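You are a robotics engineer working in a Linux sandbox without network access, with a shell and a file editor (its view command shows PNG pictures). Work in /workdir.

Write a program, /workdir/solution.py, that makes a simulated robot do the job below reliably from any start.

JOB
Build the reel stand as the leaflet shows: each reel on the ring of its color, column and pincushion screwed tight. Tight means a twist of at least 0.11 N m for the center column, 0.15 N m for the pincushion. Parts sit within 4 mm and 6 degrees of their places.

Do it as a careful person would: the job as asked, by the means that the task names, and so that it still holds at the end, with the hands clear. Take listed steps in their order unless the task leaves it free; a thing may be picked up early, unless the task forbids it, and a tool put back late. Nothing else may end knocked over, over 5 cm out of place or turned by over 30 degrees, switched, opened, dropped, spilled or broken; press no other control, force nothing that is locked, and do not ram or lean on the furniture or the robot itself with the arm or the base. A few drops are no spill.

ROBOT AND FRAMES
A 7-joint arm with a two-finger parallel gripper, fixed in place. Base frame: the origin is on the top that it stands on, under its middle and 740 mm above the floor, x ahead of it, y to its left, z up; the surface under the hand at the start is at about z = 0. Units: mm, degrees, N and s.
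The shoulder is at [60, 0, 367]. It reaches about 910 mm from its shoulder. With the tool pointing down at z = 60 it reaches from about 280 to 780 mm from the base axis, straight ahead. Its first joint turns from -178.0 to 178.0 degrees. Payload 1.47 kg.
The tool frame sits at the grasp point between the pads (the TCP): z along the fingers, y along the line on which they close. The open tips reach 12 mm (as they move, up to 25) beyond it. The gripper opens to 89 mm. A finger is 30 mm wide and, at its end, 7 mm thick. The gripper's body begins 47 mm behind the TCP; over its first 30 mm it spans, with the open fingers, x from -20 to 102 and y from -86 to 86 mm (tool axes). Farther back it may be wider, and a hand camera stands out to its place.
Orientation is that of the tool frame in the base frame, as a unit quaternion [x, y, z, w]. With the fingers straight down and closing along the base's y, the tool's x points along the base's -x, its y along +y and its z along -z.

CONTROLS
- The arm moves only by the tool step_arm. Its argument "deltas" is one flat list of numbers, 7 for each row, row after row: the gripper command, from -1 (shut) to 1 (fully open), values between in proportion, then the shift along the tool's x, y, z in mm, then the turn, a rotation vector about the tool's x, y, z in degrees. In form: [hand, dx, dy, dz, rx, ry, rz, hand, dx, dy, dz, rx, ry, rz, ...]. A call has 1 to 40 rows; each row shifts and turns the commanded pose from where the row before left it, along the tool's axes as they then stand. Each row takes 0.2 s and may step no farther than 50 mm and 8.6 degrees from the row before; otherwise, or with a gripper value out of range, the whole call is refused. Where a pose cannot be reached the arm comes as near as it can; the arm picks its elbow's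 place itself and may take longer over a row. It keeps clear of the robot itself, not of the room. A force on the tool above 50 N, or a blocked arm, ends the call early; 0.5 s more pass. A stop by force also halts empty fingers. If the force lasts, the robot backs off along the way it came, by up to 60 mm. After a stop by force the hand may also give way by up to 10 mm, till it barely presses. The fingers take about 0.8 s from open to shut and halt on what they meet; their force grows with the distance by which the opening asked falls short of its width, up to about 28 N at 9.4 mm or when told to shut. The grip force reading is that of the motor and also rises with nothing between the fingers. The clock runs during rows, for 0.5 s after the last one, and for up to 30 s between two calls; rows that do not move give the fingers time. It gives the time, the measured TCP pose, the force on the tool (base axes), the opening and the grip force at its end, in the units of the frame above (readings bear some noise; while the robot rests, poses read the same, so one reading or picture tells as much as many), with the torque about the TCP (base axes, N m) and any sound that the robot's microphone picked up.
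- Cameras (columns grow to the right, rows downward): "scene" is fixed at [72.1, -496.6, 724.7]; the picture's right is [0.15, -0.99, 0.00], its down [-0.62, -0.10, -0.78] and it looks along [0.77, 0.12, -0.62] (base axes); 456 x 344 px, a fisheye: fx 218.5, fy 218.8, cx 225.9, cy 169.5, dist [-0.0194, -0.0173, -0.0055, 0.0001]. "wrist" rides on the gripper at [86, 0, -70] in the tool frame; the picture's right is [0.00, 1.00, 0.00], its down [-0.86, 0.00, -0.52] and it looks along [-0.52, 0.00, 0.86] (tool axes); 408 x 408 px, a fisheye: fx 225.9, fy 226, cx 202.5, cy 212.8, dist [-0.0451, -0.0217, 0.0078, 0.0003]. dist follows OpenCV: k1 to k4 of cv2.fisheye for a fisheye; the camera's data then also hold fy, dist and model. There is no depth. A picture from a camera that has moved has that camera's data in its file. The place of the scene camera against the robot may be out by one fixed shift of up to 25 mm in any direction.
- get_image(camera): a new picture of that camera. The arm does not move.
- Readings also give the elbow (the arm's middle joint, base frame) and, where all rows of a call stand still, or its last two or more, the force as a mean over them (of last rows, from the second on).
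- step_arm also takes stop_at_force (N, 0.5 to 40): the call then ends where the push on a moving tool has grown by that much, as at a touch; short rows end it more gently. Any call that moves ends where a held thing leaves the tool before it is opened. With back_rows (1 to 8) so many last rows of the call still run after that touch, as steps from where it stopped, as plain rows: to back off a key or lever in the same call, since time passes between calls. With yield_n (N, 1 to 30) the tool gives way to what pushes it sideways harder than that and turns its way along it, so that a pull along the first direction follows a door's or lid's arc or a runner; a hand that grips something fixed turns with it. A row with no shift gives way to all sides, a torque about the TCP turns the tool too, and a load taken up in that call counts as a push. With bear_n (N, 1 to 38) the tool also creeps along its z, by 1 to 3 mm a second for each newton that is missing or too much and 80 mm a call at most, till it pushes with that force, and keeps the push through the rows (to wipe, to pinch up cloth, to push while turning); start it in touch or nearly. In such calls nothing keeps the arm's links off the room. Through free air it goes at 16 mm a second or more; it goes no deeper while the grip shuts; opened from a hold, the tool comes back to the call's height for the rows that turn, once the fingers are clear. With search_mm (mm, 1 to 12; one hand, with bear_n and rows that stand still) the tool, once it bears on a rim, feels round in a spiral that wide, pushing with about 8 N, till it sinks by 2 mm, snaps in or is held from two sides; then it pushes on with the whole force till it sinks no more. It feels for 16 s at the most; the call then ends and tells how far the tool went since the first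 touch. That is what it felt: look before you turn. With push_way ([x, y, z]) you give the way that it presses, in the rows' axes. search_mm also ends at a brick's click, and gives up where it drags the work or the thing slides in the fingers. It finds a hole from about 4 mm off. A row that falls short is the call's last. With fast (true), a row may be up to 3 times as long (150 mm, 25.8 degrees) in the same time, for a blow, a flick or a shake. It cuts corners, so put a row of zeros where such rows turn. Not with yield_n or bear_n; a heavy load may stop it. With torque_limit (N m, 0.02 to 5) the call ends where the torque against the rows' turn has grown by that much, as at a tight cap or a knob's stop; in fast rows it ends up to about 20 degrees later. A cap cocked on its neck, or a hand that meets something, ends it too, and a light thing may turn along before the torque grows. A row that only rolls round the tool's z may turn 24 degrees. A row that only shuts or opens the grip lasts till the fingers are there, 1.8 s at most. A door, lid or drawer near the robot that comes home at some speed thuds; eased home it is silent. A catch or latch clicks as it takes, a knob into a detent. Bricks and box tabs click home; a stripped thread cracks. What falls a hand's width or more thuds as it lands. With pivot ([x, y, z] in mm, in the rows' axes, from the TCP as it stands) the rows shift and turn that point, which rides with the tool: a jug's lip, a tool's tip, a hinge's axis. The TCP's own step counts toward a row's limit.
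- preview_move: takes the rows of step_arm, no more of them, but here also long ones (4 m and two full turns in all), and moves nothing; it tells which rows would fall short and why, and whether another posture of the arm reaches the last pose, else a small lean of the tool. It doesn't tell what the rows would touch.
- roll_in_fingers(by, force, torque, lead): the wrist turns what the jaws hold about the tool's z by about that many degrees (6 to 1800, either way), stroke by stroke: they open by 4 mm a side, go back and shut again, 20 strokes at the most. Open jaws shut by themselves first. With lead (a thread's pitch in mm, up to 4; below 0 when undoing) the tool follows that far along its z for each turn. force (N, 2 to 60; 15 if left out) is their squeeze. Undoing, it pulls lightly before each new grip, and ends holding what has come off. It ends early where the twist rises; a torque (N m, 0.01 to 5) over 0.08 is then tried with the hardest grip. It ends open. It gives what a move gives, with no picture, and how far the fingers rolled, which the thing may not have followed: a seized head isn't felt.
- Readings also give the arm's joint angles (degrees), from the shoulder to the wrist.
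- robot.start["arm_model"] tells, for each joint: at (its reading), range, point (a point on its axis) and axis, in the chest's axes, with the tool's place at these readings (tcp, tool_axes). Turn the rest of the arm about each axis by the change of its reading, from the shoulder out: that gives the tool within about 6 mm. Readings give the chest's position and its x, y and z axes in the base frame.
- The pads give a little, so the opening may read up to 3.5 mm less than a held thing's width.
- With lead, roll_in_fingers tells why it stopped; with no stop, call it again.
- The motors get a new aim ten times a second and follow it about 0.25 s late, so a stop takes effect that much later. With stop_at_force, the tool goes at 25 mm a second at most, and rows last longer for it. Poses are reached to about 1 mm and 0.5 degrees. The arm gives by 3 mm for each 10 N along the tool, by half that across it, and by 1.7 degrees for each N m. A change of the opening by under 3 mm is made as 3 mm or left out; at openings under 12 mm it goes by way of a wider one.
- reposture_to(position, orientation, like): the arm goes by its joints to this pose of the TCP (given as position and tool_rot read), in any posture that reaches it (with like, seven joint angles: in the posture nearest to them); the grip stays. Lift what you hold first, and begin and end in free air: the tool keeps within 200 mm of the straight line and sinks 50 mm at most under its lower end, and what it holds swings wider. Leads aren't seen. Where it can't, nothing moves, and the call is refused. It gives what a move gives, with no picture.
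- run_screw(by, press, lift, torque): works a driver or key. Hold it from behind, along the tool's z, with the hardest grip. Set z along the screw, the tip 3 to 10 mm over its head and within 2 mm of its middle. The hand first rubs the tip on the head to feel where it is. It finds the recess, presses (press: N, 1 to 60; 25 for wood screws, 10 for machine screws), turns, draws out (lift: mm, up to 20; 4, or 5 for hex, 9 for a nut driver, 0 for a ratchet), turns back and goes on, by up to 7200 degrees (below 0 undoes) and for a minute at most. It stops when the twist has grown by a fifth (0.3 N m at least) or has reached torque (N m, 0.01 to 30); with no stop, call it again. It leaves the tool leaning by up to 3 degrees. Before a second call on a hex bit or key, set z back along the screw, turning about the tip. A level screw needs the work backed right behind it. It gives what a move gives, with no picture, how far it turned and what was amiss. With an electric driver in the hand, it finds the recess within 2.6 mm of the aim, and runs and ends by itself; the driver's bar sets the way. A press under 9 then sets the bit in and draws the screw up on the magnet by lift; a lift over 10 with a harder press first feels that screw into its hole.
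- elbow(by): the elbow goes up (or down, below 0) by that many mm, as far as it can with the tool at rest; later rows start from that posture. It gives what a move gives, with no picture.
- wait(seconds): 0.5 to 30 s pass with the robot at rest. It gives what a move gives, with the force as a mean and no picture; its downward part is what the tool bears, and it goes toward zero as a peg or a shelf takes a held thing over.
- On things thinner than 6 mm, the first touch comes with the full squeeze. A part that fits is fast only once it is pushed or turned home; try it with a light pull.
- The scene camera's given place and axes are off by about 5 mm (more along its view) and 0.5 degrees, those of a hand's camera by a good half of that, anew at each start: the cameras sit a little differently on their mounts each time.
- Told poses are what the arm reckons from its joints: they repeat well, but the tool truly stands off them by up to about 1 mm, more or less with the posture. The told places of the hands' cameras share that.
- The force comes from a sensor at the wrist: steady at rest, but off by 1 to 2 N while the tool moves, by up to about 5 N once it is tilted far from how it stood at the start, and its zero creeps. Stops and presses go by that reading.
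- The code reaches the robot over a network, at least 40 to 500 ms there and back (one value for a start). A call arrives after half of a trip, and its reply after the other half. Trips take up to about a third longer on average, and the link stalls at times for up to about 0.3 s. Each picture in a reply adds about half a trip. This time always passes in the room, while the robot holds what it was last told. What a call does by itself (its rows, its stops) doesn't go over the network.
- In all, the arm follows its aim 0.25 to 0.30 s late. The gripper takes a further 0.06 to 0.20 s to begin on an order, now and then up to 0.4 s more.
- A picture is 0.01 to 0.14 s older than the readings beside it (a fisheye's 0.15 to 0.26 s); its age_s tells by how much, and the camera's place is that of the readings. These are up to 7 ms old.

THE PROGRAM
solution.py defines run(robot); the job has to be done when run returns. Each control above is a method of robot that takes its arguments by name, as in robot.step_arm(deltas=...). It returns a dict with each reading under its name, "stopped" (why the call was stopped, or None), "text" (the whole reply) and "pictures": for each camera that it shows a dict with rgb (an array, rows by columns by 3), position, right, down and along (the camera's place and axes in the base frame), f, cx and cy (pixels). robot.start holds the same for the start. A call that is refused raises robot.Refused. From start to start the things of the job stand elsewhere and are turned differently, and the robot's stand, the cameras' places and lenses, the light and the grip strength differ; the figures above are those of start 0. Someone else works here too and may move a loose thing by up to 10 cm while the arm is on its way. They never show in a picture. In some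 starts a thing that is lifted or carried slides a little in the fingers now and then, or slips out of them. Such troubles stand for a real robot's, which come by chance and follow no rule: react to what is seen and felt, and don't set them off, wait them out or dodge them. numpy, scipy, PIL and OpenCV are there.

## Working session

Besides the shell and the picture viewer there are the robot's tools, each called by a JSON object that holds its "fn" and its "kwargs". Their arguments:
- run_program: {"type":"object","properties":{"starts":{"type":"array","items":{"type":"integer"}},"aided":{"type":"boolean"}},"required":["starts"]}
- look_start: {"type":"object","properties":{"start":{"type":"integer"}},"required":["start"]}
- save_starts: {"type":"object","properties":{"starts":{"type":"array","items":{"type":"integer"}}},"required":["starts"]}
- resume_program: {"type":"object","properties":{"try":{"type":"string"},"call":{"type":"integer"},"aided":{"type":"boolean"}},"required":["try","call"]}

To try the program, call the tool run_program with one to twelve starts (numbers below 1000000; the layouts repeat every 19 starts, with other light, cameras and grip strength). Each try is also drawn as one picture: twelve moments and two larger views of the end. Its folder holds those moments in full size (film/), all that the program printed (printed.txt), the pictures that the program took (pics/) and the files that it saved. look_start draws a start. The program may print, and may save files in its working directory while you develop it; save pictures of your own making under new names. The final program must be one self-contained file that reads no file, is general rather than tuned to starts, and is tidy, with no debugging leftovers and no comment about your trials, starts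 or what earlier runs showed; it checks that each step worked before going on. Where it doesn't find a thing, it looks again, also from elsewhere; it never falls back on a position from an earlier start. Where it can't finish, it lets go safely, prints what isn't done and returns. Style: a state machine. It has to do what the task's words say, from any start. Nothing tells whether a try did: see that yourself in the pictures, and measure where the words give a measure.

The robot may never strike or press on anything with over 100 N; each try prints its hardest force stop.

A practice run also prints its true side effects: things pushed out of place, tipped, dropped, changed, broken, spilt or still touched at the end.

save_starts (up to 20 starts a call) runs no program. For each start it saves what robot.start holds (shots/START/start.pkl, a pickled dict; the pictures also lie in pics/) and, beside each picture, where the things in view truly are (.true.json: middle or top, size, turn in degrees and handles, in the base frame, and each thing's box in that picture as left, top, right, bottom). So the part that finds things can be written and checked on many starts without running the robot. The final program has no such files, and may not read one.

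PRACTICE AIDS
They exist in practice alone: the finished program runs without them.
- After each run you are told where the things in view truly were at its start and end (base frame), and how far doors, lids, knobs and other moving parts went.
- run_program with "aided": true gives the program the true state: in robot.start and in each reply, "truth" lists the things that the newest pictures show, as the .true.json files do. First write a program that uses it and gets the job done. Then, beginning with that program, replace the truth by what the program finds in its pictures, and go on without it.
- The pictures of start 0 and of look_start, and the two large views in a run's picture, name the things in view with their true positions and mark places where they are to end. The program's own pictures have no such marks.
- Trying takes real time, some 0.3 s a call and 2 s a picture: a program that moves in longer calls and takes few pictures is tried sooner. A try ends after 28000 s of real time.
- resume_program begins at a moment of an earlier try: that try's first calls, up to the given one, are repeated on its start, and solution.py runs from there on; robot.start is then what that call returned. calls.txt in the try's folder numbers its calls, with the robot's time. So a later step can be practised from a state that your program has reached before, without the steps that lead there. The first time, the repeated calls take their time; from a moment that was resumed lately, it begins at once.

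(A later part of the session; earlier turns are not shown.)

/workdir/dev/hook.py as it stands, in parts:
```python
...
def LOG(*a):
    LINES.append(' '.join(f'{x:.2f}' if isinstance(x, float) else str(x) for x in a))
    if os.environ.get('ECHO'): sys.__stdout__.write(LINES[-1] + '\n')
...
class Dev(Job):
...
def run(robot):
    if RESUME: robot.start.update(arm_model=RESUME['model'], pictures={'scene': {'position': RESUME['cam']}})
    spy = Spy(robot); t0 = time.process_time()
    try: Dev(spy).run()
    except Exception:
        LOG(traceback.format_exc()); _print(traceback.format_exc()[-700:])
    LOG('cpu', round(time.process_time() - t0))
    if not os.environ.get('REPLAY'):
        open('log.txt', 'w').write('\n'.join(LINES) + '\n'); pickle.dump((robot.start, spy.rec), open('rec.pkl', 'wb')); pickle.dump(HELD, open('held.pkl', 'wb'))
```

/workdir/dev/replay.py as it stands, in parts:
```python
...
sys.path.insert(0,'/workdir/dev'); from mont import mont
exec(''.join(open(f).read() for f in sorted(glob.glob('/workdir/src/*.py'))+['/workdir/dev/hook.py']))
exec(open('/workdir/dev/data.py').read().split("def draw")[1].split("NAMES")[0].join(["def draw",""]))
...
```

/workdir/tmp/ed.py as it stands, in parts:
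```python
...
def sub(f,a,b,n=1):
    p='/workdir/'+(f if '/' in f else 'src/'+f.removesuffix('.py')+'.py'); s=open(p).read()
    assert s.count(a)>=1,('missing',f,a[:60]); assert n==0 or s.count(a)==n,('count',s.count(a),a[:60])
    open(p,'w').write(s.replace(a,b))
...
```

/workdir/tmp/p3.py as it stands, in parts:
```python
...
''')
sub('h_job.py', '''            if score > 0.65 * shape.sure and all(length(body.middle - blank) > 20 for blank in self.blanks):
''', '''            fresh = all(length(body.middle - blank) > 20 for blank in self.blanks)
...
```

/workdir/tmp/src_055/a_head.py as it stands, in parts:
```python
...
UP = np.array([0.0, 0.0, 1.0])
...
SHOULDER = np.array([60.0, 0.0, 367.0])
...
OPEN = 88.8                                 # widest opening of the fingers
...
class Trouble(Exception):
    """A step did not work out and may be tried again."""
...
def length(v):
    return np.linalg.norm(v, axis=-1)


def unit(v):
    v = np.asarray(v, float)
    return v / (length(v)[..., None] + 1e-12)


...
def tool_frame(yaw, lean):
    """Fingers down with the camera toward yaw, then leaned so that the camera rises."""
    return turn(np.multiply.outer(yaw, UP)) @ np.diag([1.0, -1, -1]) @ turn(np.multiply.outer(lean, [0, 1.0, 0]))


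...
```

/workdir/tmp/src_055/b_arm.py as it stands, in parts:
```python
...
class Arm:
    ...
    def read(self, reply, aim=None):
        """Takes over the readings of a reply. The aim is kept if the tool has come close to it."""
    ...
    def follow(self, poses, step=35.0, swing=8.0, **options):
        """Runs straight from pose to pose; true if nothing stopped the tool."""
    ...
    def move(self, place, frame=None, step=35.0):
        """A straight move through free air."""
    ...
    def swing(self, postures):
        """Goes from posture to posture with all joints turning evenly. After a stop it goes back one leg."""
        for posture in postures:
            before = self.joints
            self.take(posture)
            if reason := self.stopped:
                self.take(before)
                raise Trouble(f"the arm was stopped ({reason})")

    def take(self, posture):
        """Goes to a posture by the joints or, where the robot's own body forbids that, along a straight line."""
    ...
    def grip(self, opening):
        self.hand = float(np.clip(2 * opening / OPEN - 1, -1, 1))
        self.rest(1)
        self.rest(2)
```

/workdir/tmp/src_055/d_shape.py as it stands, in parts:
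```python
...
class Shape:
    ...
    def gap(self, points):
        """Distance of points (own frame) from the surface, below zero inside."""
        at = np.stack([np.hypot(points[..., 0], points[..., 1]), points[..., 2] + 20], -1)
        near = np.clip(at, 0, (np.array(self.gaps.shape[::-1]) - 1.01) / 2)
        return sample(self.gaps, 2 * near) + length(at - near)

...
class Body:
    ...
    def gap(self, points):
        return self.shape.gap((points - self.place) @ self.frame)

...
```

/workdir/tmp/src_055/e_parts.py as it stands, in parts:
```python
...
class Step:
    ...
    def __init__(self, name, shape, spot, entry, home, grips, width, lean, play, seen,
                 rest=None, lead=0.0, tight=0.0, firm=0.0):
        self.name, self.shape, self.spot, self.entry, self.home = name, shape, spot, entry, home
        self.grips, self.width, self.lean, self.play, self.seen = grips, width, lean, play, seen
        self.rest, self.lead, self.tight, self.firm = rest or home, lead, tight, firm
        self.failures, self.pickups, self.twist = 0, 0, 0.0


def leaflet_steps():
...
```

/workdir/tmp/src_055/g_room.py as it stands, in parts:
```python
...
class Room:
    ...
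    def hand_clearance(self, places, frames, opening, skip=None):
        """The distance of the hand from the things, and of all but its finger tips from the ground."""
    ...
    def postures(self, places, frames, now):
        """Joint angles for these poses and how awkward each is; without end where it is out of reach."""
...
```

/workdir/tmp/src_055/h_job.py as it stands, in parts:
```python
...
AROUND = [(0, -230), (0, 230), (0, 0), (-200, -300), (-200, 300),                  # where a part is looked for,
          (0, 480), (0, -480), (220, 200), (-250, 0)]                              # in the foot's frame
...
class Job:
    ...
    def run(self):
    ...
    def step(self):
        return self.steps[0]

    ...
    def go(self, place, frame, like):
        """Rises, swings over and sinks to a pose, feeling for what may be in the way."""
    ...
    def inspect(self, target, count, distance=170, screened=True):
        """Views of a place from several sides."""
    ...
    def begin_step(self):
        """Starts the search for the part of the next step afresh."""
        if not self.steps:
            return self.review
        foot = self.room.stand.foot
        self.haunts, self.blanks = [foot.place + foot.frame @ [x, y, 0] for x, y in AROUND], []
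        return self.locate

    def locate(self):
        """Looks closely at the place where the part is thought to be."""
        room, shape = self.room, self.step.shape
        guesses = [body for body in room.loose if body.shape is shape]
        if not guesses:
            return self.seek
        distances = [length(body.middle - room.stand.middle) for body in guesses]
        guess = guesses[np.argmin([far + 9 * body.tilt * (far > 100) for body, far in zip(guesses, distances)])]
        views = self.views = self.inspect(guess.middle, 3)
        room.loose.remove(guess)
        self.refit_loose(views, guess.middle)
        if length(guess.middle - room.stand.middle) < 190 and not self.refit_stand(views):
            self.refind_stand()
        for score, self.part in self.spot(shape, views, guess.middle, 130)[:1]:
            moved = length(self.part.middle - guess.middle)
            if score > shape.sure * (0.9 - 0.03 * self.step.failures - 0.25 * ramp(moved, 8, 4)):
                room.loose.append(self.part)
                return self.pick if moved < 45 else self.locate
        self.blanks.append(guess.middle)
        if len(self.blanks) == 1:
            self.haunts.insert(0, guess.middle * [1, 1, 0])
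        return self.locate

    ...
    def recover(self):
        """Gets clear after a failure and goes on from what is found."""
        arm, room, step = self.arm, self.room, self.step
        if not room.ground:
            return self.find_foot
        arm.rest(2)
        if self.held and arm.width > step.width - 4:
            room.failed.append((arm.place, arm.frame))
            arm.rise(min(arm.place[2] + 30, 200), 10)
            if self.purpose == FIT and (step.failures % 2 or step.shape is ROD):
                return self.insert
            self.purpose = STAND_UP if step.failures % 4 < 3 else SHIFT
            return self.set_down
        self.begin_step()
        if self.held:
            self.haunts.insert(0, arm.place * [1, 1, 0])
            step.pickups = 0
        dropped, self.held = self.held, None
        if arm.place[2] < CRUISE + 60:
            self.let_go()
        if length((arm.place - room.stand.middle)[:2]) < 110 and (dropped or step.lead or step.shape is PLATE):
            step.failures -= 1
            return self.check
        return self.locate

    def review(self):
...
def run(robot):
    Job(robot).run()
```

```bash
cd /workdir/tmp; python3 - <<'E'
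from ed import *
sub('b_arm.py','''        """Goes from posture to posture with all joints turning evenly. After a stop it goes back one leg."""
        for posture in postures:
            before = self.joints
            self.take(posture)
            if reason := self.stopped:
                self.take(before)
''','''        """Goes from posture to posture with all joints turning evenly. Where it is blocked, it goes back one leg."""
        for posture in postures:
            before = self.joints
            self.take(posture)
            if reason := self.stopped:
                if "left the tool" not in reason:
                    self.take(before)
''',1)
sub('e_parts.py','''        self.failures, self.pickups, self.twist = 0, 0, 0.0
''','''        self.failures, self.pickups, self.twist = 0, 0, 0.0
        self.lost = []                      # where the part last left the fingers
''',1)
sub('h_job.py','''        self.haunts, self.blanks = [foot.place + foot.frame @ [x, y, 0] for x, y in AROUND], []
''','''        self.haunts, self.blanks = self.step.lost + [foot.place + foot.frame @ [x, y, 0] for x, y in AROUND], []
''',1)
sub('h_job.py','''        self.begin_step()
        if self.held:
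            self.haunts.insert(0, arm.place * [1, 1, 0])
            step.pickups = 0
''','''        if self.held:
            step.lost, step.pickups = [arm.place * [1, 1, 0]], 0
''',1)
sub('h_job.py','''            step.failures -= 1
            return self.check
        return self.locate
''','''            step.failures -= 1
            return self.check
        return self.begin_step
''',1)
sub('h_job.py','''        views = self.views = self.inspect(guess.middle, 3)
        room.loose.remove(guess)
''','''        try:
            views = self.views = self.inspect(guess.middle, 3)
        except Trouble:
            if self.step.failures < 2:
                raise
            views = []
        room.loose.remove(guess)
''',1)
E
cd ..; grep -n "views = \[\]" src/h_job.py; cat >> dev/hook.py <<'E'
DROPS = None
class Dropper(Dev):
    def survey(self):
        r = Dev.survey(self); self.steps = [s for s in self.steps if s.name in DROPS['steps']]; self.left = DROPS['n']
        self.rng = np.random.default_rng(int(abs(self.mount[0]) * 1e6)); return r
    def insert(self):
        if not self.left: return Dev.insert(self)
        arm, room, foot = self.arm, self.room, self.room.stand.foot
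        for _ in range(200):
            p = foot.place + foot.frame @ [self.rng.uniform(-100, 170), self.rng.uniform(-330, 330), 0]
            if not 330 < length(p[:2]) < 650 or room.leaflet.gap(p + 100 * UP) < 70: continue
            yaws = np.arange(0, 360, 30.); F = tool_frame(yaws, 0 * yaws); P = np.tile(p + (170 + self.held.place[2] * .5) * UP, (12, 1))
            J, c = room.postures(P, F, arm.joints); c = np.where(room.hand_clearance(P, F, OPEN) > 25, c, np.inf); k = c.argmin()
            if c[k] < 3: break
        way = unit(np.cross(UP, p - SHOULDER)) * self.rng.choice([-1, 1])
        self.go(P[k], F[k], J[k]); arm.move(arm.place - 30 * way)
        arm.hand = float(2 * (self.step.width + 12) / OPEN - 1); arm.follow([(arm.place + 80 * way, arm.aim[1])], self.rng.uniform(20, 45)); arm.grip(0)
        self.left -= 1; LOG('## DROP', p[:2].round(), 'after', self.step.failures, 'failures'); self.step.failures = 0; room.failed = []
        raise Trouble('dropped on purpose')
E
python3 - <<'E'
s=open('/workdir/dev/hook.py').read()
s=s.replace("try: Dev(spy).run()","try: (Dropper if DROPS else Dev)(spy).run()")
open('/workdir/dev/hook.py','w').write(s)
E
sed -n '/def locate/,/def seek/p' src/h_job.py
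```

```text
21:        self.views = []                     # the views that the next state builds on
266:            views = []
    def locate(self):
        """Looks closely at the place where the part is thought to be."""
        room, shape = self.room, self.step.shape
        guesses = [body for body in room.loose if body.shape is shape]
        if not guesses:
            return self.seek
        distances = [length(body.middle - room.stand.middle) for body in guesses]
        guess = guesses[np.argmin([far + 9 * body.tilt * (far > 100) for body, far in zip(guesses, distances)])]
        try:
            views = self.views = self.inspect(guess.middle, 3)
        except Trouble:
            if self.step.failures < 2:
                raise
            views = []
        room.loose.remove(guess)
        self.refit_loose(views, guess.middle)
        if length(guess.middle - room.stand.middle) < 190 and not self.refit_stand(views):
            self.refind_stand()
        for score, self.part in self.spot(shape, views, guess.middle, 130)[:1]:
            moved = length(self.part.middle - guess.middle)
            if score > shape.sure * (0.9 - 0.03 * self.step.failures - 0.25 * ramp(moved, 8, 4)):
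                room.loose.append(self.part)
                return self.pick if moved < 45 else self.locate
        self.blanks.append(guess.middle)
        if len(self.blanks) == 1:
            self.haunts.insert(0, guess.middle * [1, 1, 0])
        return self.locate

    def seek(self):
```

```bash
cd /workdir/tmp; python3 - <<'E'
from ed import *
sub('h_job.py','''                raise
            views = []
''','''                raise
            room.loose.remove(guess)        # a guess that cannot be looked at must not hold up the search
            self.blanks.append(guess.middle)
            return self.locate
''',1)
E
cd ..; ./build.sh; echo "DROPS = dict(steps=['thimble'], n=7)" >> solution.py; python3 -c "import solution"
```

```text
(no output)
```

{"fn": "run_program", "kwargs": {"starts": [151,152,153,154,155,156,157,158,159,1002], "aided": true}}

```text
start 151: the program ran to its end; ended at 1030 s after 654 calls; force stops 0; side effects: none; picture: runs/058_start151/film.png
truly, at the start (base frame, mm): brass rod middle [678.0, -332.0, 52.0], turned 6.0 degrees; cotton reel middle [621.0, -226.0, 31.0], turned -75.0 degrees; brass rod middle [629.0, -337.0, 52.0], turned 6.0 degrees; cotton reel middle [511.0, -336.0, 23.0], turned -88.0 degrees; brass rod middle [579.0, -342.0, 52.0], turned 6.0 degrees; cotton reel middle [708.0, -278.0, 31.0], turned -140.0 degrees; top plate middle [94.0, -315.0, 26.0], turned -176.0 degrees; thimble middle [139.0, -240.0, 19.0], turned 4.0 degrees; center column middle [183.0, -367.0, 21.0], turned 4.0 degrees; pincushion middle [206.0, -263.0, 31.0], turned 4.0 degrees; stand foot middle [380.0, -280.0, 21.0], turned 180.0 degrees; reel board middle [625.0, -297.0, 16.0], turned -174.0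 degrees; top parts board middle [139.0, -312.0, 9.0], turned -176.0 degrees
truly, at the end (base frame, mm): brass rod middle [678.0, -332.0, 52.0], turned 6.0 degrees; cotton reel middle [621.0, -226.0, 31.0], turned -75.0 degrees; brass rod middle [629.0, -337.0, 52.0], turned 6.0 degrees; cotton reel middle [511.0, -336.0, 23.0], turned -88.0 degrees; brass rod middle [579.0, -342.0, 52.0], turned 6.0 degrees; cotton reel middle [708.0, -278.0, 31.0], turned -140.0 degrees; top plate middle [91.0, -315.0, 26.0], turned -176.0 degrees; thimble middle [304.0, -343.0, 9.0], turned -16.0 degrees; center column middle [180.0, -367.0, 21.0], turned 4.0 degrees; pincushion middle [203.0, -263.0, 31.0], turned 4.0 degrees; stand foot middle [380.0, -280.0, 21.0], turned 180.0 degrees; top parts board middle [136.0, -312.0, 9.0], turned -176.0 degrees; stand leaflet middle [113.0, -554.0, 133.0], turned -177.0 degrees; reel board middle [625.0, -297.0, 16.0], turned -174.0 degrees
Not done: thimble.

start 152: the program ran to its end; ended at 1107 s after 632 calls; force stops 0; side effects: none; picture: runs/058_start152/film.png
truly, at the start (base frame, mm): brass rod middle [332.0, -134.0, 52.0], turned 91.0 degrees; cotton reel middle [260.0, -130.0, 31.0], turned 16.0 degrees; brass rod middle [333.0, -184.0, 52.0], turned 91.0 degrees; cotton reel middle [267.0, -272.0, 31.0], turned -14.0 degrees; brass rod middle [334.0, -234.0, 52.0], turned 91.0 degrees; cotton reel middle [166.0, -140.0, 23.0], turned 74.0 degrees; top plate middle [288.0, -709.0, 26.0], turned -95.0 degrees; thimble middle [220.0, -653.0, 19.0], turned 85.0 degrees; center column middle [406.0, -541.0, 13.0], turned 12.0 degrees; pincushion middle [253.0, -590.0, 31.0], turned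 85.0 degrees; stand foot middle [280.0, -420.0, 21.0], turned -90.0 degrees; top parts board middle [292.0, -664.0, 9.0], turned -95.0 degrees
truly, at the end (base frame, mm): brass rod middle [332.0, -134.0, 52.0], turned 91.0 degrees; cotton reel middle [260.0, -130.0, 31.0], turned 16.0 degrees; brass rod middle [333.0, -184.0, 52.0], turned 91.0 degrees; cotton reel middle [267.0, -272.0, 31.0], turned -14.0 degrees; brass rod middle [334.0, -234.0, 52.0], turned 91.0 degrees; cotton reel middle [166.0, -140.0, 23.0], turned 74.0 degrees; top plate middle [288.0, -709.0, 26.0], turned -95.0 degrees; thimble middle [416.0, -408.0, 9.0], turned -141.0 degrees; center column middle [407.0, -541.0, 13.0], turned 12.0 degrees; pincushion middle [253.0, -590.0, 31.0], turned 85.0 degrees; stand foot middle [280.0, -420.0, 21.0], turned -90.0 degrees; reel board middle [293.0, -185.0, 16.0], turned -89.0 degrees; stand leaflet middle [524.0, -610.0, 133.0], turned -92.0 degrees; top parts board middle [292.0, -664.0, 9.0], turned -95.0 degrees; small neck band middle [450.0, -102.0, 2.0], its own corners [[415.0, -182.0, 1.0], [482.0, -182.0, 1.0], [484.0, -181.0, 2.0], [418.0, -182.0, 3.0]], 56% lying open
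Not done: thimble.

start 153: the program ran to its end; ended at 2235 s after 1518 calls; force stops 0; side effects: none; picture: runs/058_start153/film.png
truly, at the start (base frame, mm): brass rod middle [700.0, 233.0, 52.0], turned 45.0 degrees; cotton reel middle [641.0, 364.0, 23.0], turned 175.0 degrees; brass rod middle [665.0, 198.0, 52.0], turned 45.0 degrees; cotton reel middle [755.0, 211.0, 23.0], turned -109.0 degrees; brass rod middle [629.0, 162.0, 52.0], turned 45.0 degrees; cotton reel middle [708.0, 319.0, 27.0], turned 179.0 degrees; top plate middle [280.0, -124.0, 26.0], turned -126.0 degrees; thimble middle [251.0, -41.0, 19.0], turned 54.0 degrees; center column middle [363.0, -216.0, 13.0], turned 138.0 degrees; pincushion middle [311.0, -4.0, 31.0], turned 54.0 degrees; stand leaflet middle [466.0, -309.0, 133.0], turned -136.0 degrees; top parts board middle [307.0, -87.0, 9.0], turned -126.0 degrees; stand foot middle [467.0, 71.0, 21.0], turned -135.0 degrees; orange shorts middle [57.0, -261.0, 42.0], its own corners (two of the hem, then the upper outer ends) [[42.0, -208.0, 1.0], [7.0, -292.0, 1.0], [66.0, -306.0, 4.0], [101.0, -270.0, 1.0]], the middle of its top edge [123.0, -300.0, 2.0], 19% lying open
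truly, at the end (base frame, mm): brass rod middle [700.0, 233.0, 52.0], turned 45.0 degrees; cotton reel middle [641.0, 364.0, 23.0], turned 175.0 degrees; brass rod middle [665.0, 198.0, 52.0], turned 45.0 degrees; cotton reel middle [755.0, 211.0, 23.0], turned -109.0 degrees; brass rod middle [629.0, 162.0, 52.0], turned 45.0 degrees; cotton reel middle [708.0, 319.0, 27.0], turned 179.0 degrees; top plate middle [280.0, -124.0, 26.0], turned -126.0 degrees; thimble middle [645.0, 28.0, 9.0], turned -5.0 degrees; center column middle [363.0, -216.0, 13.0], turned 138.0 degrees; pincushion middle [311.0, -4.0, 31.0], turned 54.0 degrees; stand foot middle [467.0, 71.0, 21.0], turned -135.0 degrees; reel board middle [636.0, 226.0, 16.0], turned -135.0 degrees; small neck band middle [812.0, 175.0, 2.0], its own corners [[731.0, 143.0, 1.0], [777.0, 96.0, 1.0], [780.0, 95.0, 2.0], [732.0, 141.0, 3.0]], 56% lying open; stand leaflet middle [466.0, -309.0, 133.0], turned -136.0 degrees; top parts board middle [307.0, -87.0, 9.0], turned -126.0 degrees
Not done: thimble.

start 154: the program ran to its end; ended at 4362 s after 2768 calls; force stops 0; side effects: none; picture: runs/058_start154/film.png
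truly, at the start (base frame, mm): brass rod middle [523.0, 127.0, 52.0], turned 45.0 degrees; cotton reel middle [513.0, 246.0, 23.0], turned 37.0 degrees; brass rod middle [488.0, 92.0, 52.0], turned 45.0 degrees; cotton reel middle [318.0, 102.0, 23.0], turned 134.0 degrees; brass rod middle [453.0, 56.0, 52.0], turned 45.0 degrees; cotton reel middle [572.0, 203.0, 23.0], turned 173.0 degrees; top plate middle [105.0, -245.0, 26.0], turned -132.0 degrees; center column middle [241.0, -294.0, 13.0], turned 126.0 degrees; pincushion middle [150.0, -129.0, 31.0], turned 48.0 degrees; grey cardigan middle [639.0, 363.0, 28.0], its own corners (two of the hem, then the upper outer ends) [[697.0, 410.0, 3.0], [633.0, 258.0, 3.0], [600.0, 326.0, 5.0], [600.0, 405.0, 2.0]], the middle of its top edge [699.0, 342.0, 2.0], 16% lying open; reel board middle [460.0, 120.0, 16.0], turned -135.0 degrees
truly, at the end (base frame, mm): brass rod middle [523.0, 127.0, 52.0], turned 45.0 degrees; cotton reel middle [513.0, 246.0, 23.0], turned 37.0 degrees; brass rod middle [488.0, 92.0, 52.0], turned 45.0 degrees; cotton reel middle [318.0, 102.0, 23.0], turned 134.0 degrees; brass rod middle [453.0, 56.0, 52.0], turned 45.0 degrees; cotton reel middle [572.0, 203.0, 23.0], turned 173.0 degrees; top plate middle [105.0, -245.0, 26.0], turned -132.0 degrees; thimble middle [605.0, 48.0, 12.0], turned -52.0 degrees; center column middle [241.0, -294.0, 13.0], turned 126.0 degrees; pincushion middle [150.0, -129.0, 31.0], turned 48.0 degrees
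Not done: thimble.

start 155: the program ran to its end; ended at 3864 s after 2272 calls; force stops 0; side effects: none; picture: runs/058_start155/film.png
truly, at the start (base frame, mm): brass rod middle [615.0, 187.0, 52.0], turned 41.0 degrees; cotton reel middle [460.0, 271.0, 23.0], turned 23.0 degrees; brass rod middle [578.0, 154.0, 52.0], turned 41.0 degrees; cotton reel middle [508.0, 155.0, 31.0], turned -27.0 degrees; brass rod middle [540.0, 121.0, 52.0], turned 41.0 degrees; cotton reel middle [506.0, 337.0, 23.0], turned 56.0 degrees; top plate middle [173.0, -180.0, 26.0], turned -135.0 degrees; thimble middle [158.0, -94.0, 19.0], turned 45.0 degrees; center column middle [321.0, -119.0, 21.0], turned 174.0 degrees; pincushion middle [223.0, -67.0, 31.0], turned 45.0 degrees; stand foot middle [361.0, 35.0, 21.0], turned -135.0 degrees; reel board middle [551.0, 184.0, 16.0], turned -139.0 degrees; small neck band middle [705.0, 139.0, 2.0], its own corners [[625.0, 108.0, 1.0], [671.0, 61.0, 1.0], [673.0, 60.0, 2.0], [626.0, 106.0, 3.0]], 56% lying open; stand leaflet middle [432.0, -287.0, 133.0], turned -140.0 degrees
truly, at the end (base frame, mm): brass rod middle [615.0, 187.0, 52.0], turned 41.0 degrees; cotton reel middle [460.0, 271.0, 23.0], turned 23.0 degrees; brass rod middle [578.0, 154.0, 52.0], turned 41.0 degrees; cotton reel middle [508.0, 155.0, 31.0], turned -27.0 degrees; brass rod middle [540.0, 121.0, 52.0], turned 41.0 degrees; cotton reel middle [506.0, 337.0, 23.0], turned 56.0 degrees; top plate middle [173.0, -180.0, 26.0], turned -135.0 degrees; thimble middle [556.0, 124.0, 43.0], turned -5.0 degrees; center column middle [321.0, -119.0, 21.0], turned 174.0 degrees; pincushion middle [223.0, -67.0, 31.0], turned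 45.0 degrees
Not done: thimble.

start 156: the program ran to its end; ended at 3841 s after 2614 calls; force stops 0; side effects: none; picture: runs/058_start156/film.png
truly, at the start (base frame, mm): brass rod middle [618.0, -338.0, 52.0], turned -1.0 degrees; cotton reel middle [601.0, -181.0, 23.0], turned 60.0 degrees; brass rod middle [568.0, -337.0, 52.0], turned -1.0 degrees; cotton reel middle [456.0, -268.0, 23.0], turned -23.0 degrees; brass rod middle [518.0, -337.0, 52.0], turned -1.0 degrees; cotton reel middle [693.0, -283.0, 17.0], turned 98.0 degrees; top plate middle [56.0, -296.0, 26.0], turned -178.0 degrees; thimble middle [104.0, -223.0, 19.0], turned 2.0 degrees; center column middle [158.0, -410.0, 13.0], turned -63.0 degrees; pincushion middle [170.0, -248.0, 31.0], turned 2.0 degrees; stand foot middle [330.0, -280.0, 21.0], turned 180.0 degrees; stand leaflet middle [125.0, -539.0, 133.0], turned -180.0 degrees; top parts board middle [101.0, -295.0, 9.0], turned -178.0 degrees; reel board middle [569.0, -297.0, 16.0], turned 179.0 degrees
truly, at the end (base frame, mm): cotton reel middle [601.0, -181.0, 23.0], turned 60.0 degrees; cotton reel middle [456.0, -268.0, 23.0], turned -23.0 degrees; cotton reel middle [693.0, -283.0, 17.0], turned 98.0 degrees; top plate middle [56.0, -296.0, 26.0], turned -178.0 degrees; thimble middle [758.0, -623.0, 9.0], turned 42.0 degrees; center column middle [158.0, -410.0, 13.0], turned -63.0 degrees; pincushion middle [170.0, -248.0, 31.0], turned 2.0 degrees; small neck band middle [647.0, -450.0, 2.0], its own corners [[568.0, -415.0, 1.0], [567.0, -481.0, 1.0], [568.0, -484.0, 2.0], [568.0, -418.0, 3.0]], 56% lying open; reel board middle [569.0, -297.0, 16.0], turned 179.0 degrees; grey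 cardigan middle [859.0, -245.0, 28.0], its own corners (two of the hem, then the upper outer ends) [[933.0, -253.0, 3.0], [780.0, -315.0, 3.0], [804.0, -244.0, 5.0], [861.0, -188.0, 2.0]], the middle of its top edge [886.0, -303.0, 2.0], 16% lying open
Not done: thimble.

start 157: the program ran to its end; ended at 2928 s after 1735 calls; force stops 0; side effects: none; picture: runs/058_start157/film.png
truly, at the start (base frame, mm): brass rod middle [559.0, 92.0, 52.0], turned 45.0 degrees; cotton reel middle [418.0, 141.0, 27.0], turned 162.0 degrees; brass rod middle [523.0, 56.0, 52.0], turned 45.0 degrees; cotton reel middle [625.0, 46.0, 19.0], turned -127.0 degrees; brass rod middle [488.0, 21.0, 52.0], turned 45.0 degrees; cotton reel middle [585.0, 188.0, 23.0], turned 85.0 degrees; top plate middle [138.0, -286.0, 26.0], turned -135.0 degrees; thimble middle [122.0, -200.0, 19.0], turned 45.0 degrees; center column middle [231.0, -381.0, 13.0], turned -70.0 degrees; pincushion middle [187.0, -173.0, 31.0], turned 45.0 degrees; stand foot middle [325.0, -71.0, 21.0], turned -135.0 degrees; reel board middle [495.0, 85.0, 16.0], turned -135.0 degrees; stand leaflet middle [340.0, -437.0, 133.0], turned -135.0 degrees; small neck band middle [671.0, 33.0, 2.0], its own corners [[590.0, 2.0, 1.0], [636.0, -46.0, 1.0], [639.0, -47.0, 2.0], [591.0, -1.0, 3.0]], 56% lying open; top parts board middle [170.0, -255.0, 9.0], turned -135.0 degrees
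truly, at the end (base frame, mm): brass rod middle [559.0, 92.0, 52.0], turned 45.0 degrees; cotton reel middle [418.0, 141.0, 27.0], turned 162.0 degrees; brass rod middle [523.0, 56.0, 52.0], turned 45.0 degrees; cotton reel middle [625.0, 46.0, 19.0], turned -127.0 degrees; brass rod middle [488.0, 21.0, 52.0], turned 45.0 degrees; cotton reel middle [585.0, 188.0, 23.0], turned 85.0 degrees; top plate middle [138.0, -286.0, 26.0], turned -135.0 degrees; thimble middle [397.0, 351.0, 9.0], turned -56.0 degrees; center column middle [231.0, -381.0, 13.0], turned -70.0 degrees; pincushion middle [187.0, -173.0, 31.0], turned 45.0 degrees; grey cardigan middle [674.0, 328.0, 28.0], its own corners (two of the hem, then the upper outer ends) [[733.0, 375.0, 3.0], [668.0, 222.0, 3.0], [635.0, 290.0, 5.0], [636.0, 369.0, 2.0]], the middle of its top edge [735.0, 307.0, 2.0], 16% lying open; reel board middle [495.0, 85.0, 16.0], turned -135.0 degrees
Not done: thimble.

start 158: the program ran to its end; ended at 1896 s after 1282 calls; force stops 0; side effects: none; picture: runs/058_start158/film.png
truly, at the start (base frame, mm): cotton reel middle [748.0, -171.0, 23.0], turned 149.0 degrees; brass rod middle [610.0, -330.0, 52.0], turned 0.0 degrees; cotton reel middle [527.0, -196.0, 23.0], turned 165.0 degrees; brass rod middle [560.0, -330.0, 52.0], turned 0.0 degrees; cotton reel middle [748.0, -276.0, 23.0], turned -179.0 degrees; top plate middle [92.0, -287.0, 26.0], turned 179.0 degrees; thimble middle [142.0, -216.0, 19.0], turned -1.0 degrees; center column middle [221.0, -413.0, 13.0], turned -74.0 degrees; pincushion middle [207.0, -243.0, 31.0], turned -1.0 degrees; top parts board middle [137.0, -287.0, 9.0], turned 179.0 degrees; stand foot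 middle [380.0, -280.0, 21.0], turned 180.0 degrees; stand leaflet middle [194.0, -556.0, 133.0], turned 177.0 degrees; orange shorts middle [-145.0, -225.0, 42.0], its own corners (two of the hem, then the upper outer ends) [[-117.0, -177.0, 1.0], [-201.0, -211.0, 1.0], [-169.0, -263.0, 4.0], [-120.0, -262.0, 1.0]], the middle of its top edge [-125.0, -299.0, 2.0], 19% lying open
truly, at the end (base frame, mm): brass rod middle [660.0, -330.0, 52.0], turned 0.0 degrees; cotton reel middle [748.0, -171.0, 23.0], turned 149.0 degrees; brass rod middle [610.0, -330.0, 52.0], turned 0.0 degrees; cotton reel middle [527.0, -196.0, 23.0], turned 165.0 degrees; cotton reel middle [748.0, -276.0, 23.0], turned -179.0 degrees; top plate middle [92.0, -287.0, 26.0], turned 179.0 degrees; thimble middle [352.0, -142.0, 11.0], turned -18.0 degrees; center column middle [221.0, -413.0, 13.0], turned -74.0 degrees; pincushion middle [207.0, -243.0, 31.0], turned -1.0 degrees; stand foot middle [380.0, -280.0, 21.0], turned 180.0 degrees; top parts board middle [137.0, -287.0, 9.0], turned 179.0 degrees; reel board middle [610.0, -290.0, 16.0], turned 180.0 degrees; stand leaflet middle [194.0, -556.0, 133.0], turned 177.0 degrees
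Not done: thimble.

start 159: the program ran to its end; ended at 1657 s after 1152 calls; force stops 0; side effects: none; picture: runs/058_start159/film.png
truly, at the start (base frame, mm): brass rod middle [638.0, 157.0, 52.0], turned 49.0 degrees; cotton reel middle [492.0, 226.0, 23.0], turned 15.0 degrees; cotton reel middle [444.0, 94.0, 27.0], turned -108.0 degrees; brass rod middle [572.0, 82.0, 52.0], turned 49.0 degrees; cotton reel middle [557.0, 309.0, 23.0], turned 83.0 degrees; top plate middle [209.0, -216.0, 26.0], turned -135.0 degrees; thimble middle [193.0, -129.0, 19.0], turned 45.0 degrees; center column middle [259.0, -302.0, 20.0], turned -126.0 degrees; pincushion middle [258.0, -103.0, 31.0], turned 45.0 degrees; reel board middle [575.0, 146.0, 16.0], turned -131.0 degrees; stand foot middle [396.0, 0.0, 21.0], turned -135.0 degrees; grey cardigan middle [745.0, 399.0, 28.0], its own corners (two of the hem, then the upper outer ends) [[803.0, 445.0, 3.0], [739.0, 293.0, 3.0], [706.0, 361.0, 5.0], [706.0, 440.0, 2.0]], the middle of its top edge [805.0, 377.0, 2.0], 16% lying open
truly, at the end (base frame, mm): cotton reel middle [492.0, 226.0, 23.0], turned 15.0 degrees; cotton reel middle [444.0, 94.0, 27.0], turned -108.0 degrees; cotton reel middle [557.0, 309.0, 23.0], turned 83.0 degrees; top plate middle [209.0, -216.0, 26.0], turned -135.0 degrees; thimble middle [200.0, -44.0, 9.0], turned -99.0 degrees; center column middle [259.0, -302.0, 20.0], turned -126.0 degrees; pincushion middle [258.0, -103.0, 31.0], turned 45.0 degrees; stand foot middle [396.0, 0.0, 21.0], turned -135.0 degrees; top parts board middle [240.0, -184.0, 9.0], turned -135.0 degrees; reel board middle [575.0, 146.0, 16.0], turned -131.0 degrees
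Not done: thimble.

start 1002: the program ran to its end; ended at 2860 s after 1868 calls; force stops 0; side effects: none; picture: runs/058_start1002/film.png
truly, at the start (base frame, mm): brass rod middle [280.0, 510.0, 52.0], turned 90.0 degrees; cotton reel middle [174.0, 466.0, 31.0], turned -152.0 degrees; brass rod middle [280.0, 460.0, 52.0], turned 90.0 degrees; cotton reel middle [241.0, 390.0, 31.0], turned -136.0 degrees; brass rod middle [280.0, 410.0, 52.0], turned 90.0 degrees; cotton reel middle [215.0, 584.0, 17.0], turned -173.0 degrees; top plate middle [250.0, -55.0, 26.0], turned -90.0 degrees; thimble middle [178.0, -5.0, 19.0], turned 90.0 degrees; center column middle [373.0, -11.0, 13.0], turned 144.0 degrees; pincushion middle [357.0, 86.0, 28.0], turned 11.0 degrees; reel board middle [240.0, 460.0, 16.0], turned -90.0 degrees; stand foot middle [230.0, 230.0, 21.0], turned -90.0 degrees
truly, at the end (base frame, mm): brass rod middle [280.0, 510.0, 52.0], turned 90.0 degrees; cotton reel middle [174.0, 466.0, 31.0], turned -152.0 degrees; brass rod middle [280.0, 460.0, 52.0], turned 90.0 degrees; cotton reel middle [241.0, 390.0, 31.0], turned -136.0 degrees; brass rod middle [280.0, 410.0, 52.0], turned 90.0 degrees; cotton reel middle [215.0, 584.0, 17.0], turned -173.0 degrees; top plate middle [250.0, -55.0, 26.0], turned -90.0 degrees; thimble middle [383.0, -75.0, 9.0], turned 142.0 degrees; center column middle [373.0, -11.0, 13.0], turned 144.0 degrees; pincushion middle [354.0, 87.0, 28.0], turned 9.0 degrees; stand leaflet middle [506.0, -8.0, 133.0], turned -94.0 degrees; top parts board middle [250.0, -10.0, 9.0], turned -90.0 degrees; orange shorts middle [180.0, -297.0, 40.0], its own corners (two of the hem,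 then the upper outer ends) [[125.0, -267.0, 1.0], [161.0, -351.0, 1.0], [214.0, -319.0, 4.0], [212.0, -269.0, 1.0]], the middle of its top edge [251.0, -275.0, 2.0], 20% lying open; stand foot middle [230.0, 230.0, 21.0], turned -90.0 degrees
Not done: thimble.
```

```bash
cd /workdir; for r in runs/058_*; do echo "== $r"; grep "^##" $r/log.txt | sed 's/## //; s/thimble: //; s/dropped on purpose//; s/ failures//' | uniq -c | sed 's/^ *1 //; s/^ *//' | tr '\n' ';' | cut -c1-900; echo; done
```

```text
== runs/058_start1002
DROP [364.  82.] after 0;;the fingers missed it;2 DRAG;SLID [-3  0  7] left 8;the arm was stopped (the held thing left the tool; the commanded pose is now the measured one);DRAG;DROP [213. 410.] after 3;;SLID [-1  0 11] left 11;SLID [0 0 8] left 5;no clear way for the arm;SLID [4 0 8] left 9;the hand did not get there (stopped in row 11: the held thing left the tool; the commanded pose is now the measured one);2 the fingers missed it;DRAG;the fingers missed it;no clear way for the arm;the fingers missed it;DRAG;DROP [372.  83.] after 8;;it has moved;no clear way for the arm;the fingers missed it;3 DRAG;it is not to be seen;3 DRAG;no clear way for the arm;4 it does not come to lie well;Not done: thimble.;

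== runs/058_start151
DROP [ 173. -361.] after 0;;it has moved;it is not to be seen;2 the fingers missed it;DRAG;2 the fingers missed it;DRAG;2 the fingers missed it;DRAG;it does not come to lie well;Not done: thimble.;

== runs/058_start152
DROP [ 363. -375.] after 0;;no place to look from;DROP [ 406. -414.] after 2;;not at its place;2 the fingers missed it;DRAG;2 the fingers missed it;DRAG;the fingers missed it;2 DRAG;the fingers missed it;3 it does not come to lie well;Not done: thimble.;

== runs/058_start153
DROP [591. -31.] after 0;;no place to look from;DROP [618.   8.] after 2;;no place to look from;it is not to be seen;2 the fingers missed it;DRAG;it is not to be seen;2 the fingers missed it;DRAG;the fingers missed it;the arm was stopped (stopped in row 3: the held thing left the tool; the commanded pose is now the measured one);Not done: thimble.;

== runs/058_start154
DROP [389.  -8.] after 0;;not at its place;DROP [579.  38.] after 1;;no place to look from;6 it is not to be seen;DRAG;the hand cannot get at it;it is not to be seen;Not done: thimble.;

== runs/058_start155
DROP [550. 227.] after 0;;DROP [533.  35.] after 1;;the fingers missed it;DROP [544. 137.] after 2;;no clear way for the arm;8 it is not to be seen;Not done: thimble.;

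== runs/058_start156
DROP [ 204. -305.] after 0;;not at its place;DROP [ 545. -253.] after 1;;DROP [ 207. -355.] after 1;;no clear way for the arm;5 it is not to be seen;DRAG;2 it is not to be seen;DRAG;the hand cannot get at it;Not done: thimble.;

== runs/058_start157
DROP [413.  48.] after 0;;it is not to be seen;SLID [-3  2  7] left 8;the arm was stopped (the held thing left the tool; the commanded pose is now the measured one);not at its place;2 the fingers missed it;DRAG;the arm was stopped (stopped in row 4: the held thing left the tool; the commanded pose is now the measured one);the fingers missed it;DROP [ 344. -178.] after 7;;2 the fingers missed it;DRAG;DROP [480. 140.] after 3;;SLID [-3  0  9] left 9;SLID [-3  0  8] left 9;it is not to be seen;SLID [-3  0  9] left 9;SLID [-3  0  8] left 9;it is not to be seen;2 the fingers missed it;DRAG;2 the fingers missed it;DRAG;2 the fingers missed it;it does not come to lie well;Not done: thimble.;

== runs/058_start158
DROP [ 385. -432.] after 0;;2 the fingers missed it;DRAG;DROP [ 285. -193.] after 3;;no place to look from;it is not to be seen;DRAG;the hand cannot get at it;DRAG;the hand cannot get at it;2 the fingers missed it;DRAG;2 the fingers missed it;DRAG;the fingers missed it;Not done: thimble.;

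== runs/058_start159
DROP [ 323. -271.] after 0;;no place to look from;it is not to be seen;the fingers missed it;it is not to be seen;the fingers missed it;2 DRAG;the fingers missed it;5 DRAG;3 it does not come to lie well;Not done: thimble.;
```

```bash
cd /workdir; for r in runs/058_*; do echo "== $r"; grep -A7 "pick thimble" $r/log.txt | grep "  part \|  held \|^##\|stop " | cut -c1-110 | sed 's/stopped in row/row/; s/the push on the tool has grown by/push/' | tail -n +3 | head -24 | tr '\n' '|' | sed 's/|  part/\n/g; s/  */ /g'; echo; done
```

```text
== runs/058_start1002
## DROP [364. 82.] after 0 failures|## thimble: dropped on purpose
 [404.5 115. 35.1] T[ 5.5 5. 24.1] tilt 95/180|## thimble: the fingers missed it
 [394. 113.3 11. ] T[-5. 3.3 -0. ] tilt 0/180|## DRAG| stop step_arm row 19: the force on the tool changed by as much as was ask [394.1 113.4 46.7] [-
 [379.8 146. 19.3] T[-1.2 2. 8.3] tilt 98/180|## DRAG| stop step_arm row 21: the force on the tool changed by as much as was ask [379.9 145.5 46.8] [0
 [365.2 162.1 18.9] T[-0.8 -1.9 7.9] tilt 96/180| held [ 8.8 0. 21.1] 89.80 w 19.60 purpose 2 [ 32. 16. -2. 148. -9. 20. 147.]|## SLID [-3 0 7] left 8| stop reposture_to the held thing left the tool; the commanded pose is now the measured o [403.9 309.3 156.3|## thimble: the arm was stopped (the held thing left the tool; the commanded pose is now the measured one)
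 [329. 464.4 16.2] T[ 2. -5.6 7.2] tilt 96/98|## DRAG| stop step_arm row 21: the force on the tool changed by as much as was ask [328.6 464.2 43. ] [0
 [335.2 462.7 11. ] T[2.2 1.7 2. ] tilt 0/98| held [ 0.4 0. 19. ] 0.00 w 20.40 purpose 0 [ 58. 38. 1. 112. -1. 30. 60.]|## DROP [213. 410.] after 3 failures|## thimble: dropped on purpose
 [187.2 422.4 29.8] T[-0.8 0.4 10.8] tilt 90/180| held [11.7 0. 17.6] 90.20 w 19.30 purpose 2 [ 72. 23. 0. 134. -1. 23. -106.]|
== runs/058_start151
## DROP [ 173. -361.] after 0 failures|## thimble: dropped on purpose
 [ 270.7 -326.2 16.2] T[-7.3 0.8 7.2] tilt 100/96|## thimble: it has moved
 [ 272.7 -329.9 12.7] T[-5.3 -2.9 3.7] tilt 99/96|## thimble: the fingers missed it
 [ 283.5 -328.8 15.7] T[6.5 1.2 6.7] tilt 95/98|## thimble: the fingers missed it
 [ 293.1 -329.8 13.3] T[-4.9 -3.8 4.3] tilt 104/97|## DRAG| stop step_arm row 21: the force on the tool changed by as much as was ask [ 293.1 -330.1 44.1]
 [ 294.7 -328.7 15.1] T[3.7 3.3 6.1] tilt 104/96|## thimble: the fingers missed it
 [ 293.6 -324.5 14.1] T[4.6 2.5 5.1] tilt 104/96|## thimble: the fingers missed it
 [ 289. -326.5 11. ] T[-4. 0.5 2. ] tilt 0/96|## DRAG| stop step_arm row 21: the force on the tool changed by as much as was ask [ 289. -326.9 43.8]
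 [ 285.6 -334.5 19.1] T[ 3.6 3.5 10.1] tilt 91/98|## thimble: the fingers missed it
 [ 299.5 -337. 14.6] T[6.5 1. 5.6] tilt 99/98| stop step_arm row 1: the held thing left the tool; the commanded pose is [ 293.8 -348.1 40.7]|## thimble: the fingers missed it
 [ 295.2 -333.2 14.5] T[-4.8 8.8 5.5] tilt 95/96|
== runs/058_start152
## DROP [ 363. -375.] after 0 failures|## thimble: dropped on purpose
 [ 442.1 -367.6 16.5] T[-0.9 0.4 7.5] tilt 18/96| held [-3. 0. 17.7] 15.10 w 19.60 purpose 0 [-54. 34. 9. 121. 13. 18. 24.]|## DROP [ 406. -414.] after 2 failures|## thimble: dropped on purpose
 [ 408.4 -408. 15.3] T[ 0.4 -4. 6.3] tilt 98/96|## thimble: the fingers missed it
 [ 416.4 -407.1 11. ] T[ 0.4 -3.1 2. ] tilt 0/96| stop step_arm row 12: the force on the tool changed by as much as was ask [ 415.3 -407.7 32.3]|## thimble: the fingers missed it
 [ 420. -405.4 13.3] T[5. 0.6 4.3] tilt 21/96|## DRAG
 [ 416.7 -407.5 14.4] T[ 1.7 -1.5 5.4] tilt 20/96|## thimble: the fingers missed it
 [ 416.1 -409.2 12.2] T[ 1.1 -1.2 3.2] tilt 23/96| stop step_arm row 12: the force on the tool changed by as much as was ask [ 418.3 -403.8 34.3]|## thimble: the fingers missed it
 [ 421.6 -410.4 13.4] T[ 4.6 -0.4 4.4] tilt 22/96|## DRAG
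 [ 425.6 -405.5 8.7] T[ 8.6 4.5 -0.3] tilt 99/96|## thimble: the fingers missed it
 [ 419.2 -408.3 14.7] T[2.2 0.7 5.7] tilt 24/96|## DRAG|
== runs/058_start153
## DROP [591. -31.] after 0 failures|## thimble: dropped on purpose
 [563.7 -20.1 16.4] T[-1.3 -3.1 5.4] tilt 21/180| held [-0.7 0. 20.7] 0.10 w 19.90 purpose 0 [ 11. 38. -7. 109. -19. 45. 104.]|## DROP [618. 8.] after 2 failures|## thimble: dropped on purpose
 [611.6 2.3 13.9] T[ 0.6 -6.7 4.9] tilt 98/96|## thimble: the fingers missed it
 [616.2 13.3 15.7] T[2.2 6.3 6.7] tilt 101/98| stop step_arm row 2: the held thing left the tool; the commanded pose is [616.2 2.3 35.8] [1|## thimble: the fingers missed it
 [646.1 12. 15.7] T[-5.9 -5. 6.7] tilt 92/98|## DRAG| stop step_arm row 21: the force on the tool changed by as much as was ask [646.3 12.1 44.8] [1
 [652.1 23.4 13.5] T[ 0.1 -5.6 4.5] tilt 95/98|## thimble: the fingers missed it
 [646.3 25.9 15.1] T[-8.7 -4.1 6.1] tilt 99/96|## thimble: the fingers missed it
 [650.1 36.2 16. ] T[3.1 6.2 7. ] tilt 99/98|## DRAG| stop step_arm row 21: the force on the tool changed by as much as was ask [650.8 36.4 45. ] [1
 [642.6 26.2 15.1] T[-0.4 5.2 6.1] tilt 100/96|## thimble: the fingers missed it
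 [644.4 28.2 14.1] T[-2.6 1.2 5.1] tilt 87/96|
== runs/058_start154
## DROP [389. -8.] after 0 failures|## thimble: dropped on purpose
 [378.6 24.3 19. ] T[0.6 0.3 8. ] tilt 0/180| held [ 4.8 0. 19.4] 14.90 w 19.60 purpose 0 [ 10. 15. -3. 148. -16. 30. -21.]|## DROP [579. 38.] after 1 failures|## thimble: dropped on purpose
 [778.6 368.7 37.2] |## DRAG|## thimble: the hand cannot get at it|
== runs/058_start155
## DROP [550. 227.] after 0 failures|## thimble: dropped on purpose
 [545.8 213.2 10.4] T[ 2.8 -0.8 -6.6] tilt 21/96| stop step_arm row 12: the force on the tool changed by as much as was ask [541. 222.2 36.4] [ | held [ 0.3 0. 32.4] 0.20 w 15.20 purpose 0 [ 40. 37. -11. 113. -27. 33. 113.]|## DROP [533. 35.] after 1 failures|## thimble: dropped on purpose
 [441.1 -77.1 13.9] T[ 3.1 -5.1 4.9] tilt 99/96| stop step_arm row 1: the held thing left the tool; the commanded pose is [444.5 -65.7 41.2] [-|## thimble: the fingers missed it
 [453.8 -79.5 14.8] T[ 0.8 -1.5 5.8] tilt 24/98| held [ 9.1 0. 17.1] 29.80 w 20.00 purpose 0 [ -7. 22. -4. 141. -11. 20. -57.]|## DROP [544. 137.] after 2 failures|## thimble: dropped on purpose|
== runs/058_start156
## DROP [ 204. -305.] after 0 failures|## thimble: dropped on purpose
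 [ 150.8 -188.3 11. ] T[-0.2 -0.3 0. ] tilt 0/0| held [ 4.7 0. 17.9] 15.20 w 18.80 purpose 0 [-69. 6. 3. 167. 7. 22. 4.]|## DROP [ 545. -253.] after 1 failures|## thimble: dropped on purpose
 [ 544.6 -282.2 19. ] T[ 0.6 -1.2 0. ] tilt 0/0| held [-0.4 0. 18.9] 0.10 w 18.80 purpose 0 [ -32. 40. 2. 106. -3. 34. -103.]|## DROP [ 207. -355.] after 1 failures|## thimble: dropped on purpose
 [ 364.1 -530.2 36.5] |## DRAG
 [ 745.5 -604.4 17.7] T[-12.5 18.6 8.7] tilt 78/96|## DRAG|## thimble: the hand cannot get at it|## Not done: thimble.|
== runs/058_start157
## DROP [413. 48.] after 0 failures|## thimble: dropped on purpose
 [348.8 33.6 19.1] T[0.8 2.6 8.1] tilt 97/180| held [ 7. 0. 24.6] 90.00 w 20.50 purpose 2 [ -2. 10. 4. 156. 17. 25. -103.]|## SLID [-3 2 7] left 8| stop reposture_to the held thing left the tool; the commanded pose is now the measured o [351.9 22.5 76.8|## thimble: the arm was stopped (the held thing left the tool; the commanded pose is now the measured one)
 [416.8 -4.5 20. ] T[-0.2 -6.5 11. ] tilt 100/96| stop step_arm row 2: the held thing left the tool; the commanded pose is [421.8 5.6 40.2] [-|## thimble: the fingers missed it
 [387.7 5.1 16.3] T[-0.3 -6.9 7.3] tilt 99/98| stop step_arm row 12: the force on the tool changed by as much as was ask [393.7 16.3 43.7] [-|## thimble: the fingers missed it
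 [373.3 33.3 11. ] T[ 2.3 -2.7 2. ] tilt 0/96|## DRAG| stop step_arm row 20: the force on the tool changed by as much as was ask [373.1 33.1 43.9] [-
 [370.2 36.9 9.2] T[-0.8 -0.1 0.2] tilt 88/96| stop step_arm row 12: the force on the tool changed by as much as was ask [365.6 46.1 32.3] [-| stop step_arm row 4: the held thing left the tool; the commanded pose is [366.6 46.4 65. ] [-|## thimble: the arm was stopped (row 4: the held thing left the tool; the commanded pose is now the
 [360.7 29.2 18.9] T[-7.3 2.2 9.9] tilt 100/98|## thimble: the fingers missed it
 [366.5 25.2 11. ] T[-1.5 -1.8 2. ] tilt 0/98| held [ 4.4 0. 17.5] 14.90 w 20.10 purpose 0 [-51. 19. 47. 162. 16. 3. 80.]|
== runs/058_start158
## DROP [ 385. -432.] after 0 failures|## thimble: dropped on purpose
 [ 207.8 -315.8 13.8] T[-2.2 2.2 -3.2] tilt 15/96| stop step_arm row 12: the force on the tool changed by as much as was ask [ 206.5 -321.9 36.4]|## thimble: the fingers missed it
 [ 208.7 -316.1 13.2] T[ 0.7 2.9 -3.8] tilt 25/96| stop step_arm row 12: the force on the tool changed by as much as was ask [ 202.6 -324.7 36.6]|## thimble: the fingers missed it
 [ 208.3 -313.8 13.1] T[ 1.3 2.2 -3.9] tilt 22/96|## DRAG| stop step_arm row 16: the force on the tool changed by as much as was ask [ 208.5 -313.8 51.8]
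 [ 217.3 -327.9 17.4] T[1.3 1.1 0.4] tilt 21/98| held [ 4.8 0. 18.4] 14.90 w 20.00 purpose 0 [ -70. 17. 5. 150. 21. 14. -106.]|## DROP [ 285. -193.] after 3 failures|## thimble: dropped on purpose
 [997.9 -78.3 34. ] T[658.9 104.7 25. ] tilt 90/98|## DRAG|## thimble: the hand cannot get at it
 [1005.3 -81. 33. ] T[666.3 102. 24. ] tilt 90/98|## DRAG|## thimble: the hand cannot get at it
 [ 339.9 -175.5 15.4] T[0.9 7.5 6.4] tilt 98/98| stop step_arm row 12: the force on the tool changed by as much as was ask [ 332.9 -187.4 41.3]|## thimble: the fingers missed it|
== runs/058_start159
## DROP [ 323. -271.] after 0 failures|## thimble: dropped on purpose
 [200.6 -56.3 14.9] T[-8.4 -5.3 5.9] tilt 104/96|## thimble: the fingers missed it
 [202. -50.1 9.6] T[-8. -7.1 0.6] tilt 106/98|## thimble: the fingers missed it
 [199.5 -47.4 8.2] T[-6.5 -5.4 -0.8] tilt 98/98|## DRAG| stop step_arm row 18: the force on the tool changed by as much as was ask [194.3 -45.5 46. ] [0
 [204.3 -30.6 15.5] T[-0.7 12.4 6.5] tilt 105/96|## DRAG
 [200.4 -47.4 15.4] T[-4.6 -4.4 6.4] tilt 97/96|## thimble: the fingers missed it
 [198.1 -34.4 12.7] T[-1.9 9.6 3.7] tilt 101/96|## DRAG
 [202.9 -35.4 15.9] T[2.9 8.6 6.9] tilt 98/96|## DRAG
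 [197.9 -34. 13.4] T[-2.1 10. 4.4] tilt 98/96|## DRAG
 [198.7 -47.1 16.3] T[-1.3 -3.1 7.3] tilt 105/96|## DRAG
 [203.1 -35.7 15.9] T[3.1 8.3 6.9] tilt 100/96|## DRAG
 [195.7 -53.6 10.1] T[-4.3 -9.6 1.1] tilt 105/96|
```

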